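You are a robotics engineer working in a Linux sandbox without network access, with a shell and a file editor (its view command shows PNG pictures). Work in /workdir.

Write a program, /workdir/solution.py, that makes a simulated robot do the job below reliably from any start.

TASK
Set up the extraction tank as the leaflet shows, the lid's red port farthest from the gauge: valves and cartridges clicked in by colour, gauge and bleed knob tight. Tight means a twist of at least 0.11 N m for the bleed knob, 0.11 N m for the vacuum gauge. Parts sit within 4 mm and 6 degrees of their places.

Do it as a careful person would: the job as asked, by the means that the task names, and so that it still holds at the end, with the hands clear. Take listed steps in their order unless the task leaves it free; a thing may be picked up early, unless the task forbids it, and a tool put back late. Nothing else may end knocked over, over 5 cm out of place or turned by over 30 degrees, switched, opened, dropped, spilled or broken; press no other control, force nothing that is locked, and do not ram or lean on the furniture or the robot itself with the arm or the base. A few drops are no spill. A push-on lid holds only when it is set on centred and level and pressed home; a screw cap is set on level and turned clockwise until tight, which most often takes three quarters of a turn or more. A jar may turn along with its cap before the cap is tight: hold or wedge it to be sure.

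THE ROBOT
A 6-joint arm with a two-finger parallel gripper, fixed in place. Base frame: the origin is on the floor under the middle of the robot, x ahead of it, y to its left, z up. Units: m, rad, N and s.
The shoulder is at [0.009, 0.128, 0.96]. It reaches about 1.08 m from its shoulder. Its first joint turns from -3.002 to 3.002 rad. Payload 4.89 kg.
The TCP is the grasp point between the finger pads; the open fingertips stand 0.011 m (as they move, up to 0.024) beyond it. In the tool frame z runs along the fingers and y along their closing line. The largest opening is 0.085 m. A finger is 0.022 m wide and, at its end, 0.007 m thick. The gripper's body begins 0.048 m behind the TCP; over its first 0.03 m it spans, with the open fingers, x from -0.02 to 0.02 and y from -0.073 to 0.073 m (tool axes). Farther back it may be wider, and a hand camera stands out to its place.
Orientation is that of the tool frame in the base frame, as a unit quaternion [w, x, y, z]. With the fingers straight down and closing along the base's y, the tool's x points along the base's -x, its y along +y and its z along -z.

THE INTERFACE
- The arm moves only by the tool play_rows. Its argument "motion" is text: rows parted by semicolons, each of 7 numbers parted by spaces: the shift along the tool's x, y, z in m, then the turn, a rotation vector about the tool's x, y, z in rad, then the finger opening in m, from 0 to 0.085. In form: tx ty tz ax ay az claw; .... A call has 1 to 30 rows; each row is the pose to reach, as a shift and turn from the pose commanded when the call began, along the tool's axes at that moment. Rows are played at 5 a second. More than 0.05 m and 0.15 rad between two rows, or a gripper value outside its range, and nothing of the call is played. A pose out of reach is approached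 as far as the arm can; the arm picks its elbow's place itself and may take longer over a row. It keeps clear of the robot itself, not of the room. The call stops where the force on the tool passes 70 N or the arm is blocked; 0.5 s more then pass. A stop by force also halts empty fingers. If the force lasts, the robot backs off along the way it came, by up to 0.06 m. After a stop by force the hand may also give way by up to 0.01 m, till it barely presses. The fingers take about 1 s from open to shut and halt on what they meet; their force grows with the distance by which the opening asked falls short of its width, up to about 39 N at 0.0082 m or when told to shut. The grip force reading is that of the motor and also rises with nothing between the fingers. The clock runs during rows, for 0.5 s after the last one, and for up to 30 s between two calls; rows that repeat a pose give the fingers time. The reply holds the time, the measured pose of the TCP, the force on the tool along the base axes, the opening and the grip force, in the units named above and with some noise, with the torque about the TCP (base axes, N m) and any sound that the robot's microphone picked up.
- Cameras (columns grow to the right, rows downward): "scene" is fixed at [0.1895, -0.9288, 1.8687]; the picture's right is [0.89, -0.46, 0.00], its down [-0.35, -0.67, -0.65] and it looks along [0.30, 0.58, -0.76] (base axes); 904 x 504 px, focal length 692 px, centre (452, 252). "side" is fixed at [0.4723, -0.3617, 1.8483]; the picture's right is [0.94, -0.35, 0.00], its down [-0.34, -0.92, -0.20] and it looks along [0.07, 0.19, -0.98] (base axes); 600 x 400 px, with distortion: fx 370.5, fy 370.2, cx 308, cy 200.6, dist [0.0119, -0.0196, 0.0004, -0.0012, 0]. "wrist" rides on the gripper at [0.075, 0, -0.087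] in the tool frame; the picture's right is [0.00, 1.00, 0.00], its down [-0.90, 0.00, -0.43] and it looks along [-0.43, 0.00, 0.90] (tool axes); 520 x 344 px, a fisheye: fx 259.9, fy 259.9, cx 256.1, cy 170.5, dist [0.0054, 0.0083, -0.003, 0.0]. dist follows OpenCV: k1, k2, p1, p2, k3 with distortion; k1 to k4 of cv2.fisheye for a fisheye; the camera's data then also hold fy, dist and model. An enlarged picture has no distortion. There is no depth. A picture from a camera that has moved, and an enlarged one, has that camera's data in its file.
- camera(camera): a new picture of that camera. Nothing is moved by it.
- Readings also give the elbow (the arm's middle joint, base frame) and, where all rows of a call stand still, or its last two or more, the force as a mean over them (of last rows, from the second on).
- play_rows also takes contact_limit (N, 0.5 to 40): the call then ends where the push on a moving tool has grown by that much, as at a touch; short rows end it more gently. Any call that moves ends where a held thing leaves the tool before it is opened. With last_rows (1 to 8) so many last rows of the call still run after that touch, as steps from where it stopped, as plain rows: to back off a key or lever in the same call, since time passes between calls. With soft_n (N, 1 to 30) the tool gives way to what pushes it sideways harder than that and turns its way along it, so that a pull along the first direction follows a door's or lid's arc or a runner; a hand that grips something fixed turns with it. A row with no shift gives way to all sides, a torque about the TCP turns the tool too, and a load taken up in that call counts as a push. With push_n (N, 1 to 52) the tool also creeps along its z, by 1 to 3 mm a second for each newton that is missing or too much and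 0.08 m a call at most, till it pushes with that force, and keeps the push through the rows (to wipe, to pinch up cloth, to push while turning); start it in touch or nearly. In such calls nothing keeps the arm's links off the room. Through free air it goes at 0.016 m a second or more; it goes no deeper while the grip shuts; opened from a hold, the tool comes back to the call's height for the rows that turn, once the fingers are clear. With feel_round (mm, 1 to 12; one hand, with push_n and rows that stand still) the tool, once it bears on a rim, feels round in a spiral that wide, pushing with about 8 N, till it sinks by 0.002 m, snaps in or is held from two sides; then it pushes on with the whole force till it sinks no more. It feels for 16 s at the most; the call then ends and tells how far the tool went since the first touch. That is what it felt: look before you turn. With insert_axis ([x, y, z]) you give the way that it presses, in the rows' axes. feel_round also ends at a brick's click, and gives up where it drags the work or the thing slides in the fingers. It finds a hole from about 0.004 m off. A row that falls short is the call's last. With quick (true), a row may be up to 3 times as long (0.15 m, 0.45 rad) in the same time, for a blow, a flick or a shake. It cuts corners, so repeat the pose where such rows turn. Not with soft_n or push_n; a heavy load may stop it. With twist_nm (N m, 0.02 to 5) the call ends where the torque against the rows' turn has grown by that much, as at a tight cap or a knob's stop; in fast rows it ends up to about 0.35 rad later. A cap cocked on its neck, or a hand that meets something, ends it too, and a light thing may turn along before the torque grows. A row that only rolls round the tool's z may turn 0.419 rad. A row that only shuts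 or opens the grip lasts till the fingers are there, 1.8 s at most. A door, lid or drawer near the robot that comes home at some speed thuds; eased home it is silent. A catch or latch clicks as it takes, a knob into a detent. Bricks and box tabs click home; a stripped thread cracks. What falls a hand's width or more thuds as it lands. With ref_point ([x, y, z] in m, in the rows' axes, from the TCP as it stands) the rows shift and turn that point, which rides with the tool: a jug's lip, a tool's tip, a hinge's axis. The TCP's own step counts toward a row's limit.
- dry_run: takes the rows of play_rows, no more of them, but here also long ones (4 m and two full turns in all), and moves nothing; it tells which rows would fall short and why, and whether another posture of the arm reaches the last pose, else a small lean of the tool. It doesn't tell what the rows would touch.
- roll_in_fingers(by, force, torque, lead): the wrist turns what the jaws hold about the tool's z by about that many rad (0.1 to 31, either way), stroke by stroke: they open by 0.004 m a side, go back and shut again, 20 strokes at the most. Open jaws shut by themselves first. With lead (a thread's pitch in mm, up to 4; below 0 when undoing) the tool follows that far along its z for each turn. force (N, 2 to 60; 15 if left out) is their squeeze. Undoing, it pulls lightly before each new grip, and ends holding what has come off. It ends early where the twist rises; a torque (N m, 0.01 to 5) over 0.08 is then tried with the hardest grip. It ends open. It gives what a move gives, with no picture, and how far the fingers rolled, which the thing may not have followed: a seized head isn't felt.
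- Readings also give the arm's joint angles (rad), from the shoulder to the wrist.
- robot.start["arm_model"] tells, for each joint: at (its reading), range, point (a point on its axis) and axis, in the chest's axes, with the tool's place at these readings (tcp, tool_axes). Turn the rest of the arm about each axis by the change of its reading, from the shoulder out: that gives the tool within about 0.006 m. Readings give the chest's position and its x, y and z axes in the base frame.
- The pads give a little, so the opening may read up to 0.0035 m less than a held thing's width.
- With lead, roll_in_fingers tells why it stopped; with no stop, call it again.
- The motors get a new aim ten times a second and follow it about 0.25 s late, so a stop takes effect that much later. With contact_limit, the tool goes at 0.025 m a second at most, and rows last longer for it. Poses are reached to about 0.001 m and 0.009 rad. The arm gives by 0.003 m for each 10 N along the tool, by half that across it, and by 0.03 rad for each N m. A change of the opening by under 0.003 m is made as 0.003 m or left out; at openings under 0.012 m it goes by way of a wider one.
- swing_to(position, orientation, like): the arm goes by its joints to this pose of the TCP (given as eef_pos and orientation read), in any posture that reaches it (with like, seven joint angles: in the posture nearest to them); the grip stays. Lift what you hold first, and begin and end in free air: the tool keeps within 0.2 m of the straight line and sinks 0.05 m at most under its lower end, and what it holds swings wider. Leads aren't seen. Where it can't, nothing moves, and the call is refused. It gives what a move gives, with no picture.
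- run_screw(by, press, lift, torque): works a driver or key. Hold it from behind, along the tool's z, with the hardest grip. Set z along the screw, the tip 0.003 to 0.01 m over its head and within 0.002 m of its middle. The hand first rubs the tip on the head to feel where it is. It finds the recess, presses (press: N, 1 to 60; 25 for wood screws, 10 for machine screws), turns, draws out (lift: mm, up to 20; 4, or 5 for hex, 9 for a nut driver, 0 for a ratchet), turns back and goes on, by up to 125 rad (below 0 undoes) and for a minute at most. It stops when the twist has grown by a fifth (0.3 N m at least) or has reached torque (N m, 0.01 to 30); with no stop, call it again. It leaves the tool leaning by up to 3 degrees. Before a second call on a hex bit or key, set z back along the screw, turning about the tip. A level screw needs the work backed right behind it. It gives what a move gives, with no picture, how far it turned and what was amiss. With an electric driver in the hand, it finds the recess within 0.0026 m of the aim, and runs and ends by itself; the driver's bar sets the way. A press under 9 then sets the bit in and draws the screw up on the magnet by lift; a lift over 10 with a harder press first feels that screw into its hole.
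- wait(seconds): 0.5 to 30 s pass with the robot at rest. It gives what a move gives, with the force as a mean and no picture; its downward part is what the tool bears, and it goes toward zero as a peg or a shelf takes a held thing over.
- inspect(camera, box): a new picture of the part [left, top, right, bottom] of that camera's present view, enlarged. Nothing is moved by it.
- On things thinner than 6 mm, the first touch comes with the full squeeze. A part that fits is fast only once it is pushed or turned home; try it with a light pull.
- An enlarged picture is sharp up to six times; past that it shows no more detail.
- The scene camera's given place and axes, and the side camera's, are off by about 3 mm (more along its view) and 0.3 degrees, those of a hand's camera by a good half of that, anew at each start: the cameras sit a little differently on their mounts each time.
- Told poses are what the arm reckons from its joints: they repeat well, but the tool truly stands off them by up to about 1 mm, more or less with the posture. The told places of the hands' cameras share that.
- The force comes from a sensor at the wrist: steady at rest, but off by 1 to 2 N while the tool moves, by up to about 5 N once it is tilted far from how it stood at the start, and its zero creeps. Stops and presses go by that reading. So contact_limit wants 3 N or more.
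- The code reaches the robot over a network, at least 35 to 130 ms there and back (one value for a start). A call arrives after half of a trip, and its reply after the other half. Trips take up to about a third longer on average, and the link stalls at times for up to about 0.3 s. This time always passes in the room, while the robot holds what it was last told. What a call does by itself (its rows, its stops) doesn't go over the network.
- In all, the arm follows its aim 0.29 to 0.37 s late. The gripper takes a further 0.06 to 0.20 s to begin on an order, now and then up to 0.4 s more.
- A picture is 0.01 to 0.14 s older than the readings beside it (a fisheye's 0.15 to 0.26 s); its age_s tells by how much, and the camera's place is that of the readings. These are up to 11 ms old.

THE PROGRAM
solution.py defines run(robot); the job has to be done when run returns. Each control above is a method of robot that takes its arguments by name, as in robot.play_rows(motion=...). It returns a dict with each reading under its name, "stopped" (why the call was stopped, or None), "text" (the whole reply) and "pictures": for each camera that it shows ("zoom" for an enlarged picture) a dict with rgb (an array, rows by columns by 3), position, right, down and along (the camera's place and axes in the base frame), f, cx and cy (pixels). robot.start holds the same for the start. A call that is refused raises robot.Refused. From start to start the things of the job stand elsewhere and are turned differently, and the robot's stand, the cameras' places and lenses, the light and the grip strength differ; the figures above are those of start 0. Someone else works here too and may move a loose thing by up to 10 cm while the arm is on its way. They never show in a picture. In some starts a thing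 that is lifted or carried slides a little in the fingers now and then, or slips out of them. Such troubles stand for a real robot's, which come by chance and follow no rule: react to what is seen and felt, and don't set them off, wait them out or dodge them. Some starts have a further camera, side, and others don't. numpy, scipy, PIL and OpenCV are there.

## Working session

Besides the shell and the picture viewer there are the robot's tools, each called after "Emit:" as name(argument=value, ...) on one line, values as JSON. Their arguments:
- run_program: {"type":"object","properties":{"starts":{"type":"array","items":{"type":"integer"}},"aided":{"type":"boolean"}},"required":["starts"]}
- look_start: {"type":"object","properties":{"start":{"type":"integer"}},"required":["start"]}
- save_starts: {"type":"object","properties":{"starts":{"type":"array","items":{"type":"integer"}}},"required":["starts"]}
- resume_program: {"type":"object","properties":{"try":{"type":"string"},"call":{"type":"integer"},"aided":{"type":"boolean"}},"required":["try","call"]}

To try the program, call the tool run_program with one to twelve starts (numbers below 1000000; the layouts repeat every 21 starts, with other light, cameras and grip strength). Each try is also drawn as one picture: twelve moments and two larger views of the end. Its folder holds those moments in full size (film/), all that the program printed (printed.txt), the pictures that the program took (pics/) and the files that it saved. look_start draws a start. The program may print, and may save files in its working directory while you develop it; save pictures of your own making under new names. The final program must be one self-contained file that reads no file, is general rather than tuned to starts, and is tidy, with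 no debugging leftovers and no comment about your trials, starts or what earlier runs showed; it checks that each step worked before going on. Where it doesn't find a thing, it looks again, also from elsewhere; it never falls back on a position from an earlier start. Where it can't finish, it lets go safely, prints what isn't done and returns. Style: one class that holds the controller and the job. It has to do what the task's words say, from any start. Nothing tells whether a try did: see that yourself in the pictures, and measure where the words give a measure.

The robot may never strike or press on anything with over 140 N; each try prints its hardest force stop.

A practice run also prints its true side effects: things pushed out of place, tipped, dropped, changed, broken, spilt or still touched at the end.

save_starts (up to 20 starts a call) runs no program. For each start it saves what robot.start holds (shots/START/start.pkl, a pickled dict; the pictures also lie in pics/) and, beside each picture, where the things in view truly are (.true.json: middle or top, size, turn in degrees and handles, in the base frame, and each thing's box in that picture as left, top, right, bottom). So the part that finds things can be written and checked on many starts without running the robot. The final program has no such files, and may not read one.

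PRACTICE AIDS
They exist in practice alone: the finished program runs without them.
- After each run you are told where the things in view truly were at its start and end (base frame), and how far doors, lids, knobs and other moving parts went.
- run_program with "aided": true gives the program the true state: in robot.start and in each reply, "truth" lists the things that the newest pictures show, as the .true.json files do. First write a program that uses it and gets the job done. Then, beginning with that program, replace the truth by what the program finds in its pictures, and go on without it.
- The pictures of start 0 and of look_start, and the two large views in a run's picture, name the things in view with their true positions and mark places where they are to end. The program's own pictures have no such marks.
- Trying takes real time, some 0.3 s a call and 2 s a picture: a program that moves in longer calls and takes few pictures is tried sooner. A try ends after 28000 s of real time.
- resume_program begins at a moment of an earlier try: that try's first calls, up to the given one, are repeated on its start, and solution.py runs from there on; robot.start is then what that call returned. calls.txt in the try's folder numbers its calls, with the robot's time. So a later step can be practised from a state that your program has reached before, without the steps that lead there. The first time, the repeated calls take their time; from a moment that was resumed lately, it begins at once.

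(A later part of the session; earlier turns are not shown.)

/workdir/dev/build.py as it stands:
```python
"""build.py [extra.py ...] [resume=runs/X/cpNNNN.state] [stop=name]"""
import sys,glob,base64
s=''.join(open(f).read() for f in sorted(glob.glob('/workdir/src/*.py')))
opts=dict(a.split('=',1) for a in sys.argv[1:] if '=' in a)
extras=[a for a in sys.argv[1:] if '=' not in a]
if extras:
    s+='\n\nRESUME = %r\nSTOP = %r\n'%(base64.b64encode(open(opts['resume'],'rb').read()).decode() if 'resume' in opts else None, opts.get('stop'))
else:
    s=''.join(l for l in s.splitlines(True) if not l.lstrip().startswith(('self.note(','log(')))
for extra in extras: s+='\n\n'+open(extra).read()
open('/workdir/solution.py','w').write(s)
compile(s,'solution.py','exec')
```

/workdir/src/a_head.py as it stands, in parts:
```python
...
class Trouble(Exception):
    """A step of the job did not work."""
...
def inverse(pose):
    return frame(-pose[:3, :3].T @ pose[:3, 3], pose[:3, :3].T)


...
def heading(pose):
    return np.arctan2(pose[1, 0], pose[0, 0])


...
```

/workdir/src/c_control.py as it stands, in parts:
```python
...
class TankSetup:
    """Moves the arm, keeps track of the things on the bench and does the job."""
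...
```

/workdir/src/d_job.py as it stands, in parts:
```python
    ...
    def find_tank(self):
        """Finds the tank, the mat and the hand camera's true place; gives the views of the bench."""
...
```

```bash
cd /workdir; sed -n 70,140p dev/notes.py; cat > dev/xaround.py <<'EOF'
_sv=TankSetup.scene_view
def _blind(self):
    v=_sv(self); v.rgb=v.rgb*0+128; return v
TankSetup.scene_view=_blind
_fm=TankSetup.find_mat
def _find(self,views):
    m=_fm(self,views); self.rough=m; return m
TankSetup.find_mat=_find
def _work(self):
    self.find_tank(); e=inverse(self.mat)@self.rough
    print('rough error',(e[:2,3]*1e3).round(),round(np.degrees(heading(e)),1),'mat',self.mat[:3,3].round(3))
    raise Trouble('test over')
TankSetup.work=_work
EOF
python3 dev/build.py dev/notes.py dev/xaround.py
```

```text
    if not robot.start.get('clock'): RESUME = None
    if RESUME:
        TankSetup.learn_arm = lambda self: None
    _init(self, robot); self.robot = _Spy(robot, self)
    if RESUME:
        state = pickle.loads(base64.b64decode(RESUME))
        for n, d in state.pop('_things').items(): vars(self.things[n]).update(d)
        _calls[0] = state.pop('_calls')
        self.__dict__.update(state)
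TankSetup.__init__ = _new_init
_attempt = TankSetup.do_step
def _new_attempt(self, thing):
    _save(self, f'before {thing.name}')
    if STOP and thing.name.startswith(STOP): raise SystemExit
    if thing.troubles >= MAX_TROUBLES: raise SystemExit
    return _attempt(self, thing)
TankSetup.do_step = _new_attempt
MAX_TROUBLES = 5
_picture = TankSetup.picture
def _new_picture(self, *a):
    view = _picture(self, *a); view.tool = self.tool
    return view
TankSetup.picture = _new_picture
```

Emit:
run_program(starts=[12,6,1])

```text
start 12: the program ran to its end; ended at 87 s after 66 calls; force stops 0; side effects: none; picture: runs/036_start12/film.png
truly, at the start (base frame, m): vial holder middle [0.554, -0.346, 0.781], turned 47.0 degrees; collecting vial middle [0.599, -0.443, 0.776], turned 96.0 degrees; collecting vial middle [0.462, -0.577, 0.776], turned 73.0 degrees; collecting vial middle [0.283, -0.694, 0.776], turned 5.0 degrees; collecting vial middle [0.4, -0.622, 0.776], turned -78.0 degrees; tank lid middle [0.754, -0.401, 0.776], turned -135.0 degrees; red flow valve middle [0.648, -0.352, 0.757], turned -44.0 degrees; red cartridge middle [0.347, -0.715, 0.757], turned -50.0 degrees; yellow flow valve middle [0.772, -0.264, 0.751], turned 80.0 degrees; yellow cartridge middle [0.204, -0.807, 0.752], turned -124.0 degrees; green flow valve middle [0.636, -0.392, 0.768], turned -135.0 degrees; green cartridge middle [0.397, -0.692, 0.757], turned -4.0 degrees; blue flow valve middle [0.759, -0.296, 0.757], turned 125.0 degrees; blue cartridge middle [0.308, -0.76, 0.757], turned -55.0 degrees; bleed knob middle [0.287, -0.85, 0.761], turned -58.0 degrees; vacuum gauge middle [0.38, -0.747, 0.772], turned -135.0 degrees
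truly, at the end (base frame, m): vial holder middle [0.554, -0.346, 0.781], turned 47.0 degrees; collecting vial middle [0.599, -0.443, 0.776], turned 96.0 degrees; collecting vial middle [0.462, -0.577, 0.776], turned 73.0 degrees; collecting vial middle [0.283, -0.694, 0.776], turned 5.0 degrees; collecting vial middle [0.4, -0.622, 0.776], turned -78.0 degrees; tank lid middle [0.754, -0.401, 0.776], turned -135.0 degrees; red flow valve middle [0.648, -0.352, 0.757], turned -44.0 degrees; red cartridge middle [0.347, -0.715, 0.757], turned -50.0 degrees; yellow flow valve middle [0.772, -0.264, 0.751], turned 80.0 degrees; yellow cartridge middle [0.204, -0.807, 0.752], turned -124.0 degrees; green flow valve middle [0.636, -0.392, 0.768], turned -135.0 degrees; green cartridge middle [0.397, -0.692, 0.757], turned -4.0 degrees; blue flow valve middle [0.759, -0.296, 0.757], turned 125.0 degrees; blue cartridge middle [0.308, -0.76, 0.757], turned -55.0 degrees; bleed knob middle [0.287, -0.85, 0.761], turned -58.0 degrees; vacuum gauge middle [0.38, -0.747, 0.772], turned -135.0 degrees
rough error [3. 1.] 0.0 mat [ 0.595 -0.595  0.749]
Stopped: test over.
Not done: bleed knob, vacuum gauge, vial holder, vial 1, vial 2, vial 3, vial 4, lid, red valve, yellow valve, green valve, blue valve, red cartridge, yellow cartridge, green cartridge, blue cartridge.

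start 6: the program ran to its end; ended at 92 s after 66 calls; force stops 0; side effects: none; picture: runs/036_start6/film.png
truly, at the start (base frame, m): vial holder middle [0.589, 0.571, 0.78], turned -111.0 degrees; collecting vial middle [0.563, 0.028, 0.776], turned -15.0 degrees; collecting vial middle [0.629, 0.255, 0.776], turned 6.0 degrees; collecting vial middle [0.711, -0.005, 0.776], turned 99.0 degrees; collecting vial middle [0.596, 0.087, 0.776], turned 2.0 degrees; tank lid middle [0.767, 0.45, 0.776], turned -90.0 degrees; red flow valve middle [0.712, 0.396, 0.756], turned 31.0 degrees; red cartridge middle [0.633, -0.046, 0.757], turned 171.0 degrees; yellow flow valve middle [0.699, 0.564, 0.757], turned 8.0 degrees; yellow cartridge middle [0.682, -0.189, 0.757], turned 110.0 degrees; green flow valve middle [0.684, 0.338, 0.756], turned 0.0 degrees; green cartridge middle [0.667, 0.072, 0.757], turned 82.0 degrees; blue flow valve middle [0.677, 0.476, 0.768], turned -90.0 degrees; blue cartridge middle [0.702, -0.113, 0.757], turned -50.0 degrees; bleed knob middle [0.747, -0.14, 0.764], turned -90.0 degrees; vacuum gauge middle [0.747, -0.06, 0.772], turned -90.0 degrees
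truly, at the end (base frame, m): vial holder middle [0.589, 0.571, 0.78], turned -111.0 degrees; collecting vial middle [0.563, 0.028, 0.776], turned -15.0 degrees; collecting vial middle [0.629, 0.255, 0.776], turned 6.0 degrees; collecting vial middle [0.711, -0.005, 0.776], turned 99.0 degrees; collecting vial middle [0.596, 0.087, 0.776], turned 2.0 degrees; tank lid middle [0.767, 0.45, 0.776], turned -90.0 degrees; red flow valve middle [0.712, 0.396, 0.756], turned 31.0 degrees; red cartridge middle [0.633, -0.046, 0.757], turned 171.0 degrees; yellow flow valve middle [0.699, 0.564, 0.757], turned 8.0 degrees; yellow cartridge middle [0.682, -0.189, 0.757], turned 110.0 degrees; green flow valve middle [0.684, 0.338, 0.756], turned 0.0 degrees; green cartridge middle [0.667, 0.072, 0.757], turned 82.0 degrees; blue flow valve middle [0.677, 0.476, 0.768], turned -90.0 degrees; blue cartridge middle [0.702, -0.113, 0.757], turned -50.0 degrees; bleed knob middle [0.747, -0.14, 0.764], turned -90.0 degrees; vacuum gauge middle [0.747, -0.06, 0.772], turned -90.0 degrees
rough error [ 5. -6.] -0.3 mat [0.791 0.199 0.749]
Stopped: test over.
Not done: bleed knob, vacuum gauge, vial holder, vial 1, vial 2, vial 3, vial 4, lid, red valve, yellow valve, green valve, blue valve, red cartridge, yellow cartridge, green cartridge, blue cartridge.

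start 1: the program ran to its end; ended at 84 s after 66 calls; force stops 0; side effects: none; picture: runs/036_start1/film.png
truly, at the start (base frame, m): vial holder middle [0.652, 0.395, 0.781], turned -90.0 degrees; collecting vial middle [0.65, 0.201, 0.776], turned -94.0 degrees; collecting vial middle [0.649, 0.035, 0.776], turned 98.0 degrees; collecting vial middle [0.615, 0.145, 0.776], turned 172.0 degrees; collecting vial middle [0.728, -0.001, 0.776], turned -78.0 degrees; tank lid middle [0.9, 0.438, 0.768], turned 90.0 degrees; red flow valve middle [0.727, 0.374, 0.768], turned -90.0 degrees; red cartridge middle [0.617, -0.128, 0.757], turned -89.0 degrees; yellow flow valve middle [0.746, 0.493, 0.756], turned 113.0 degrees; yellow cartridge middle [0.748, -0.295, 0.749], turned -90.0 degrees; green flow valve middle [0.76, 0.264, 0.756], turned 78.0 degrees; green cartridge middle [0.67, -0.035, 0.757], turned -44.0 degrees; blue flow valve middle [0.78, 0.442, 0.756], turned 93.0 degrees; blue cartridge middle [0.74, -0.142, 0.757], turned 99.0 degrees; bleed knob middle [0.822, -0.19, 0.761], turned -21.0 degrees; vacuum gauge middle [0.822, -0.103, 0.769], turned -176.0 degrees
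truly, at the end (base frame, m): vial holder middle [0.652, 0.395, 0.781], turned -90.0 degrees; collecting vial middle [0.65, 0.201, 0.776], turned -94.0 degrees; collecting vial middle [0.649, 0.035, 0.776], turned 98.0 degrees; collecting vial middle [0.615, 0.145, 0.776], turned 172.0 degrees; collecting vial middle [0.728, -0.001, 0.776], turned -78.0 degrees; tank lid middle [0.9, 0.438, 0.768], turned 90.0 degrees; red flow valve middle [0.727, 0.374, 0.768], turned -90.0 degrees; red cartridge middle [0.617, -0.128, 0.757], turned -89.0 degrees; yellow flow valve middle [0.746, 0.493, 0.756], turned 113.0 degrees; yellow cartridge middle [0.748, -0.295, 0.749], turned -90.0 degrees; green flow valve middle [0.76, 0.264, 0.756], turned 78.0 degrees; green cartridge middle [0.67, -0.035, 0.757], turned -44.0 degrees; blue flow valve middle [0.78, 0.442, 0.756], turned 93.0 degrees; blue cartridge middle [0.74, -0.142, 0.757], turned 99.0 degrees; bleed knob middle [0.822, -0.19, 0.761], turned -21.0 degrees; vacuum gauge middle [0.822, -0.103, 0.769], turned -176.0 degrees
rough error [-2.  5.] 0.2 mat [0.842 0.152 0.749]
Stopped: test over.
Not done: bleed knob, vacuum gauge, vial holder, vial 1, vial 2, vial 3, vial 4, lid, red valve, yellow valve, green valve, blue valve, red cartridge, yellow cartridge, green cartridge, blue cartridge.
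```

```bash
cd /workdir && ls && wc -l src/*.py && ls runs | tail -30
```

```text
dev
pics
runs
shots
solution.py
src
start0
  270 src/a_head.py
  479 src/b_vision.py
  119 src/bb_grips.py
  270 src/c_control.py
  176 src/d_job.py
  232 src/e_hand.py
  329 src/f_steps.py
 1875 total
032_start44
032_start47
032_start48
032_start54
032_start57
032_start59
032_start61
033_start20
033_start85
033_start86
033_start87
033_start88
033_start89
033_start90
033_start91
033_start92
033_start93
034_start100
034_start101
034_start102
034_start103
034_start94
034_start95
034_start96
034_start97
034_start98
034_start99
036_start1
036_start12
036_start6
```

```bash
cd /workdir && cat src/e_hand.py
```

```text
    # ------------------------------------------------------------ taking and carrying

    def creep(self, target, limit=4.0):
        """Moves slowly to a pose, but only up to a touch; gives the distance that is left."""
        self.glide(target, step=0.003, contact_limit=limit)
        return np.linalg.norm(target[:3, 3] - self.tool[:3, 3])

    def descend(self, target):
        """Creeps down to a pose, going on after a stop until the tool is there or gets no further."""
        left = self.creep(target)
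        while left > 4.5 * MM:
            before, left = left, self.creep(target)
            if left > before - MM:
                break
        return left

    def ease_off(self):
        """Stops pushing."""
        self.play([self.tool] * 2)

    def holding(self):
        if self.held is None:
            return False
        least = 0.0025 if self.held.grip.angle is None else self.held.grip.width - 0.0035
        return least < self.width < self.held.grip.width + 0.0025

    def check_hold(self):
        if not self.holding():
            raise Trouble(f'the {self.held.thing.name} is not between the fingers')

    def take(self, plan):
        """Grips a thing as planned and lifts it."""
        thing, model = plan.thing, plan.thing.model
        self.opening = plan.take.opening
        self.travel(raised(plan.take.tool, 0.03))
        views = [self.picture(apply(thing.pose, model.middle), model.size + 0.012)]
        self.claim(views, self.others(thing))
        pose = self.refit_at_rest(thing, views)
        quality = match(model, pose, views)
        self.note('late', thing, pose, quality, views, thing.pose)
        if quality < 0.12:
            thing.pose = None
            raise Trouble(f'the {thing.name} is no longer where it was')
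        target = pose @ inverse(thing.pose) @ plan.take.tool
        thing.pose = target @ plan.in_hand
        self.home_in(raised(target, 0.028))
        if self.descend(target) > 2.5 * MM and self.creep(target) > 2.5 * MM:
            raise Trouble(f'the fingers met something beside the {thing.name}')
        if self.reply['stopped']:
            self.glide(raised(self.tool, MM))
        plan.in_hand = centred(inverse(self.tool) @ thing.pose, plan.grip)
        self.held = plan
        self.set_opening(0.0)
        self.note('closed', thing)
        self.check_hold()
        if self.creep(raised(self.tool, 0.025), 10) > 5 * MM:
            raise Trouble(f'the {thing.name} did not come up')
        self.check_hold()
        thing.pose = None

    def refit_at_rest(self, thing, views):
        """A thing's pose after it may have rolled or rocked a little."""
        if thing.model.flat or is_standing(thing.pose):
            return thing.pose
        start = spun(thing.pose, 1)[0]
        pose = fit_edges(thing.model, start, views, [2e-4, 0.002, 2e-4, 0.05, 0.003, 1e-4], (3, 2, 1.2, 0.8, 0.5))
        return pose @ inverse(start) @ thing.pose

    def check_in_hand(self):
        """Measures how the held thing sits between the fingers."""
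        self.check_hold()
        held, model = self.held, self.held.thing.model
        pose = self.tool @ held.in_hand
        views = [self.picture(apply(pose, model.middle), model.size + 0.012)]
        held.idle_force = self.force
        fitted = pose if held.grip.angle is None else fit_held(model, pose, views)
        self.note('in hand', held.thing, fitted, match(model, fitted, views), views, pose)
        held.in_hand = inverse(self.tool) @ fitted

    def tool_for(self, pose):
        """The tool's pose that brings the held thing to a pose."""
        return pose @ inverse(self.held.in_hand)

    def lower(self, goal, depth, rise=0.0):
        """Carries the held thing over a goal that lies at a depth and lowers it up to a touch,
        or to a rise above the goal; gives how high above the goal it then is."""
        self.travel(self.tool_for(raised(goal, depth + 0.015)))
        self.check_in_hand()
        self.home_in(self.tool_for(raised(goal, depth + 0.005)))
        self.descend(self.tool_for(raised(goal, rise or -0.003)))
        self.check_hold()
        self.note('lowered %.1f' % (1e3 * self.height_over(goal)), self.held.thing)
        return self.height_over(goal)

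    def height_over(self, goal):
        return (self.tool @ self.held.in_hand)[2, 3] - goal[2, 3]

    def feel_round(self, radius):
        """Feels round with the held thing, pushing lightly downwards, until it sinks in."""
        down = [round(-value, 4) for value in self.tool[2, :3]]
        self.play([self.aim] * 8, push_n=6, insert_axis=down, feel_round=radius)
        self.check_hold()

    def bear_down(self, loads, gives_way=True):
        """Pushes the held thing down with one load after the other, until it clicks or is as low as
        planned; gives how high above its goal it then is.

        The hand either gives way to the sides, or keeps its line so that the thing can't tip over.
        """
        held = self.held
        self.pause()
        start = self.tool
        for load in loads:
            if self.has_clicked or self.height_over(held.goal) < held.rise + 0.3 * MM:
                break
            axes = self.tool[:3, :3]
            shift = axes @ (self.GIVE * ((self.force - held.idle_force - load * Z) @ axes))
            if not gives_way:
                shift[:2] = start[:2, 3] - self.tool[:2, 3]
            self.play([frame(share * shift) @ self.aim for share in (0.5, 1)], contact_limit=40)
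            self.pause()
            self.note('bear %d h %.1f dF %s' % (load, 1e3 * self.height_over(held.goal), (self.force - held.idle_force).round(1)), held.thing)
        self.check_hold()
        return self.height_over(held.goal)

    def let_go(self, opening):
        """Opens the fingers and draws them up; notes where the thing was left."""
        self.ease_off()
        self.held.thing.pose = self.tool @ self.held.in_hand
        self.held = None
        self.set_opening(opening)
        self.glide(raised(self.tool, 0.03), step=0.01)

    # ------------------------------------------------------------ making room

    def resting_poses(self, thing, upright, to_regrip=True):
        """For each way that a thing may point, upright or lying, its roomiest spot on the robot's side
        of the mat; to_regrip asks for spots from which the hand can take it by its top end."""
        model = thing.model
        ground = relief(self.mat, self.others(thing))
        room = MM * cv2.distanceTransform(np.uint8(np.abs(ground.heights[1]) < MM), cv2.DIST_L2, 5)
        places = level_grid((-0.2, -0.36), (-0.06, 0.34), 0.005).reshape(-1, 1, 3)
        grips = sorted(across_grips(model), key=lambda grip: -grip.firmness - 100 * grip.foot)
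        grips = [next(grip for grip in grips if np.isclose(grip.angle, angle) and (upright or grip.depth < 6.5 * MM))
                 for angle in ((0,) if upright else (np.pi / 4, -np.pi / 4))]
        poses = []
        for angle in np.linspace(0, 2 * np.pi, 2 if upright else 12, endpoint=False):
            turned = frame(turn=angle * Z) @ frame(turn=(0 if upright else -np.pi / 2) * Y) @ frame(-model.middle)
            corners = apply(turned, model.corners)
            cells = np.int32(((places + corners)[..., :2] - RELIEF_CORNER) / MM)
            merit = np.minimum(room[cells[..., 0], cells[..., 1]].min(1), 0.06)
            merit -= 0.03 * np.linalg.norm(places[:, 0] - (-0.15, 0, 0), axis=1)
            while merit.max() > 0:
                place = places[merit.argmax(), 0]
                pose = self.mat @ frame(place - corners[:, 2].min() * Z) @ turned
                if not to_regrip or any(self.stance(ground, ground, spin @ grip.tool, grip.width, (0.006,))
                                        for grip in grips for spin in spun(pose, 12 if upright else 2)):
                    poses.append((merit.max(), pose))
                    break
                merit[np.linalg.norm(places[:, 0] - place, axis=1) < 0.03] = 0
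        best = max((merit for merit, _ in poses), default=0)
        return [pose for merit, pose in poses if merit > 0.5 * best]

    def set_down(self, goal):
        self.lower(goal, 0.0)
        self.let_go(self.held.give.opening)

    def restage(self, thing):
        """Moves a thing to a free spot, upright if it has to be and can be; tells whether there was a way."""
        model = thing.model
        grips = across_grips(model)
        ways = [(True, True, grips)] * (model.kind not in ('valve', 'cartridge'))
        ways += [(False, to_regrip, choice) for to_regrip in (True, False) for choice in (grips, rough_grips(model))
                 if not model.flat]
        for upright, to_regrip, choice in ways:
            goals = [goal for goal in self.resting_poses(thing, upright, to_regrip)
                     if goal[:3, 2] @ thing.pose[:3, 2] < 0.9 or np.linalg.norm(goal[:3, 3] - thing.pose[:3, 3]) > 0.03]
            if goals and (plan := self.plan(thing, goals, choice)):
                self.note(f'restage upright={upright} angle={plan.grip.angle}', thing)
                self.take(plan)
                self.set_down(plan.goal)
                return True
        return False

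    def make_room(self, thing):
        """Moves a thing that can't be taken as needed to a free spot, or else what lies nearest to it."""
        if self.restage(thing):
            return
        middle = apply(thing.pose, thing.model.middle)
        gaps = [(np.linalg.norm(apply(other.pose, other.model.corners) - middle, axis=1).min(), other)
                for other in self.loose() if other is not thing and other.pose is not None]
        for gap, other in sorted(gaps, key=lambda pair: pair[0]):
            if gap < 0.07 and self.examine(other) and self.restage(other):
                return
        raise Trouble(f'there is no room for the fingers at the {thing.name}')

    def fetch(self, thing, goals, rise):
        """Takes a thing in such a way that it can be brought to one of the goals."""
        for _ in range(5):
            if plan := self.plan(thing, goals, across_grips(thing.model), rise):
                self.note(f'plan angle={np.degrees(plan.grip.angle):.0f} firm={plan.grip.firmness:.1f} foot={plan.grip.foot * 1e3:.1f} rise={plan.rise * 1e3:.1f} merit={plan.merit:.1f} open={plan.take.opening * 1e3:.1f}', thing)
                self.take(plan)
                return plan
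            self.make_room(thing)
            self.locate(thing)
        raise Trouble(f'the {thing.name} could not be taken')

    def put_away(self):
        """Sets the held thing down on a free spot that suits its grip, or else where it came from."""
        held, thing = self.held, self.held.thing
        self.ease_off()
        if self.creep(raised(self.tool, 0.025), 8) > 5 * MM:
            raise Trouble(f'the {thing.name} did not come up')
        goals = self.resting_poses(thing, True, False) if thing.model.kind not in ('valve', 'cartridge') else []
        if not thing.model.flat:
            goals = [pose for goal in goals + self.resting_poses(thing, False, False) for pose in spun(goal, 72)]
        bare = relief(self.mat, self.others(thing))
        stances = [self.stance(bare, bare, self.tool_for(goal), held.grip.width, (0.003, 0.005)) for goal in goals]
        held.give = max(filter(None, stances), key=lambda stance: stance.merit, default=held.take)
        self.set_down(held.give.tool @ held.in_hand)

    def recover(self):
        """Empties the hand and brings it up after a step went wrong."""
        if self.held and self.held.thing.pose is None and self.width > 0.0025:
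            with contextlib.suppress(Trouble):
                self.put_away()
        if self.holding():
            self.let_go(self.held.give.opening)
        elif self.held:
            self.held = None
            self.set_opening(min(self.width + 0.013, self.WIDE))
        self.glide(raised(self.tool, max(self.ceiling() - self.lowest(self.tool), 0.01)), step=0.01)
```

```bash
cd /workdir && cat src/bb_grips.py
```

```text
# ---------------------------------------------------------------- grips

RELIEF_CORNER = np.array([-0.45, -0.8])
FINGER_MARGINS = (1, 2, 3, 5)


def strips(corners, count):
    """Cuts the solid between the first and the second half of the corners into more than count strips."""
    rings = np.linspace(*np.split(corners, 2), int(count) + 2)
    return [np.vstack(pair) for pair in zip(rings, rings[1:])]


def pieces(part, pose):
    """The corners of pieces of a prism, small enough to map its slope at a pose as steps."""
    corners = apply(pose, part.corners)
    if part.radius:
        return strips(corners, (part.high - part.low) * np.sin(lean(pose)) / 0.005)
    across, along = np.abs(2 * part.half * pose[2, :2]) / 0.002
    return [piece for strip in strips(corners[[0, 1, 4, 5, 3, 2, 7, 6]], along)
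            for piece in strips(strip[[0, 2, 4, 6, 1, 3, 5, 7]], across)]


def relief(mat, obstacles):
    """Maps, in cells of 1 mm, of how high things stand on the bench, widened by various margins.

    The bench's ends, its back and the leaflet count as walls.
    """
    cells = level_grid(RELIEF_CORNER, -RELIEF_CORNER, MM)
    leaflet = np.where(np.abs(cells[..., 1]) < 0.26, (cells[..., 0] - 0.115) * 1.7, -1)
    heights = np.maximum(np.minimum(leaflet, 0.27), -0.008).astype(np.float32)
    heights[(cells[..., 0] > 0.36) | (np.abs(cells[..., 1] + 0.01) > 0.63) & (cells[..., 0] > -0.35)] = 1
    solids = [piece for model, pose in [(MAT, mat)] + obstacles
              for part in model.prisms for piece in pieces(part, inverse(mat) @ pose)]
    for points in sorted(solids, key=lambda points: points[:, 2].max()):
        fill_hull(heights, (points[:, :2] - RELIEF_CORNER)[:, ::-1] / MM, points[:, 2].max())
    widened = {margin: cv2.dilate(heights, cv2.getStructuringElement(cv2.MORPH_ELLIPSE, (2 * margin + 1,) * 2))
               for margin in (*FINGER_MARGINS, 8)}
    widened[55] = cv2.dilate(heights, np.ones((111, 111), np.uint8))
    return Record(origin=inverse(mat), heights=widened)


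def headroom(ground, points, margin):
    """How high the points are above all that stands within a margin, in mm, of them."""
    local = apply(ground.origin, points)
    heights = ground.heights[margin]
    cells = np.clip(np.rint((local[..., :2] - RELIEF_CORNER) / MM).astype(int), 0, np.array(heights.shape) - 1)
    return local[..., 2] - heights[cells[..., 0], cells[..., 1]]


def is_clear(model, tool, finger_points):
    """Whether fingers that hold a thing by its grip keep off its other parts."""
    boxes = np.sort(finger_boxes(2 * model.grip[0] + MM), axis=1) + np.array([[-1], [1]]) * (0.002, 0, 0.002)
    corners = apply(inverse(tool), model.corners)[:, None]
    return (not ((corners > boxes[:, 0]) & (corners < boxes[:, 1])).all(2).any()
            and min(prism_distance(part, finger_points).min() for part in model.prisms) > 0)


def across_grips(model):
    """Ways to hold a thing with the fingers closing across its axis.

    Each has the tool's pose in the thing's frame, the angle between tool and axis, and a
    measure of how firmly it holds. Grips that show the camera a cartridge end-on count less.
    """
    radius, low, high = model.grip
    tip = fingertip(2 * radius)
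    axis = np.arange(low + 0.5 * MM, high, MM)[:, None] * Z
    fingers = np.vstack(hand_points(2 * radius + MM))
    widest = 45 if model.flat else 150
    angles = [sign * angle for angle in (15, 30, 37.5, 45, 52.5, 60, 75, 90, 120, 135, 150) for sign in (1, -1)]
    grips = []
    for angle in np.radians([0] + [angle for angle in angles if abs(angle) <= widest]):
        corner = np.array([-0.011 * np.sign(np.tan(angle + 1e-6)), 0, tip])
        depths = [11] if angle == 0 else [8, 11] if abs(angle) < 0.3 else [5, 6, 7, 8.5, 11]
        is_obtuse, is_end_on = abs(angle) > 2, model.kind == 'cartridge' and -1.1 < angle < 0
        stations = np.arange(low, high + 0.012, (high - low) / 8) - 0.012 * is_obtuse
        for depth, station in itertools.product(np.array(depths) * MM, stations):
            tool = frame((np.sign(angle + 1e-6) * depth, 0, station + MM), (np.pi - angle) * Y) @ frame(-corner)
            local = apply(inverse(tool), axis)
            held = axis[(np.abs(local[:, 0]) < 0.011) & (np.abs(local[:, 2] - tip + 0.0185) < 0.0185), 2]
            points = apply(tool, fingers)
            if len(held) >= (4 if is_obtuse else 7) and is_clear(model, tool, points):
                firmness = 3 * min(len(held), 14) / 14 + 2 * min(depth / 0.007, 1) - 2 * is_end_on
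                grips.append(Record(tool=tool, angle=angle, width=2 * radius, firmness=firmness, depth=depth,
                                    foot=points[:, 2].min(), middle=held.mean()))
    return grips


def rough_grips(model):
    """Ways to pinch a lying thing from any side, good enough to carry it out of a tight spot."""
    surface = np.vstack([np.linspace(*np.split(part.corners, 2), 12).reshape(-1, 3) for part in model.prisms])
    middle = anchor_point(model) if model.kind == 'valve' else model.middle
    grips = []
    for roll, offset in itertools.product(np.radians(np.arange(0, 360, 15)), np.arange(-9, 10, 3) * MM):
        upright = frame(middle, -np.pi / 2 * Y) @ frame(turn=roll * Z) @ frame(offset * X)
        local = apply(inverse(upright), surface)
        across = local[np.abs(local[:, 0]) < 0.012, 1]
        if (width := np.ptp(across)) > 0.079:
            continue
        for depth, tilt in ((0.005, 0), (0.003, 0), (0.0035, 0.28), (0.0035, -0.28)):
            tool = upright @ frame((0, across.min() + width / 2, depth), tilt * Y) @ frame(-fingertip(width) * Z)
            firmness = np.cos(4 * roll) + 500 * (depth - abs(offset * tilt)) - 200 * abs(offset)
            grips.append(Record(tool=tool, angle=None, width=width, firmness=firmness))
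    return grips


def spun(pose, count):
    """A round thing's pose turned about its axis in equal steps, the first with its y level."""
    level = np.arctan2(-pose[2, 1], -pose[2, 0]) if not is_standing(pose) else 0.0
    return [pose @ frame(turn=(level + angle) * Z) for angle in np.linspace(0, 2 * np.pi, count, endpoint=False)]


def centred(in_hand, grip):
    """A thing's pose in the tool frame once the closing fingers have squared it up."""
    if grip.angle is None:
        return in_hand
    axis, pivot = in_hand[:3, 2], apply(in_hand, grip.middle * Z)
    return frame(pivot * (1, 0, 1), np.cross(axis, unit(axis * (1, 0, 1)))) @ frame(-pivot) @ in_hand
```

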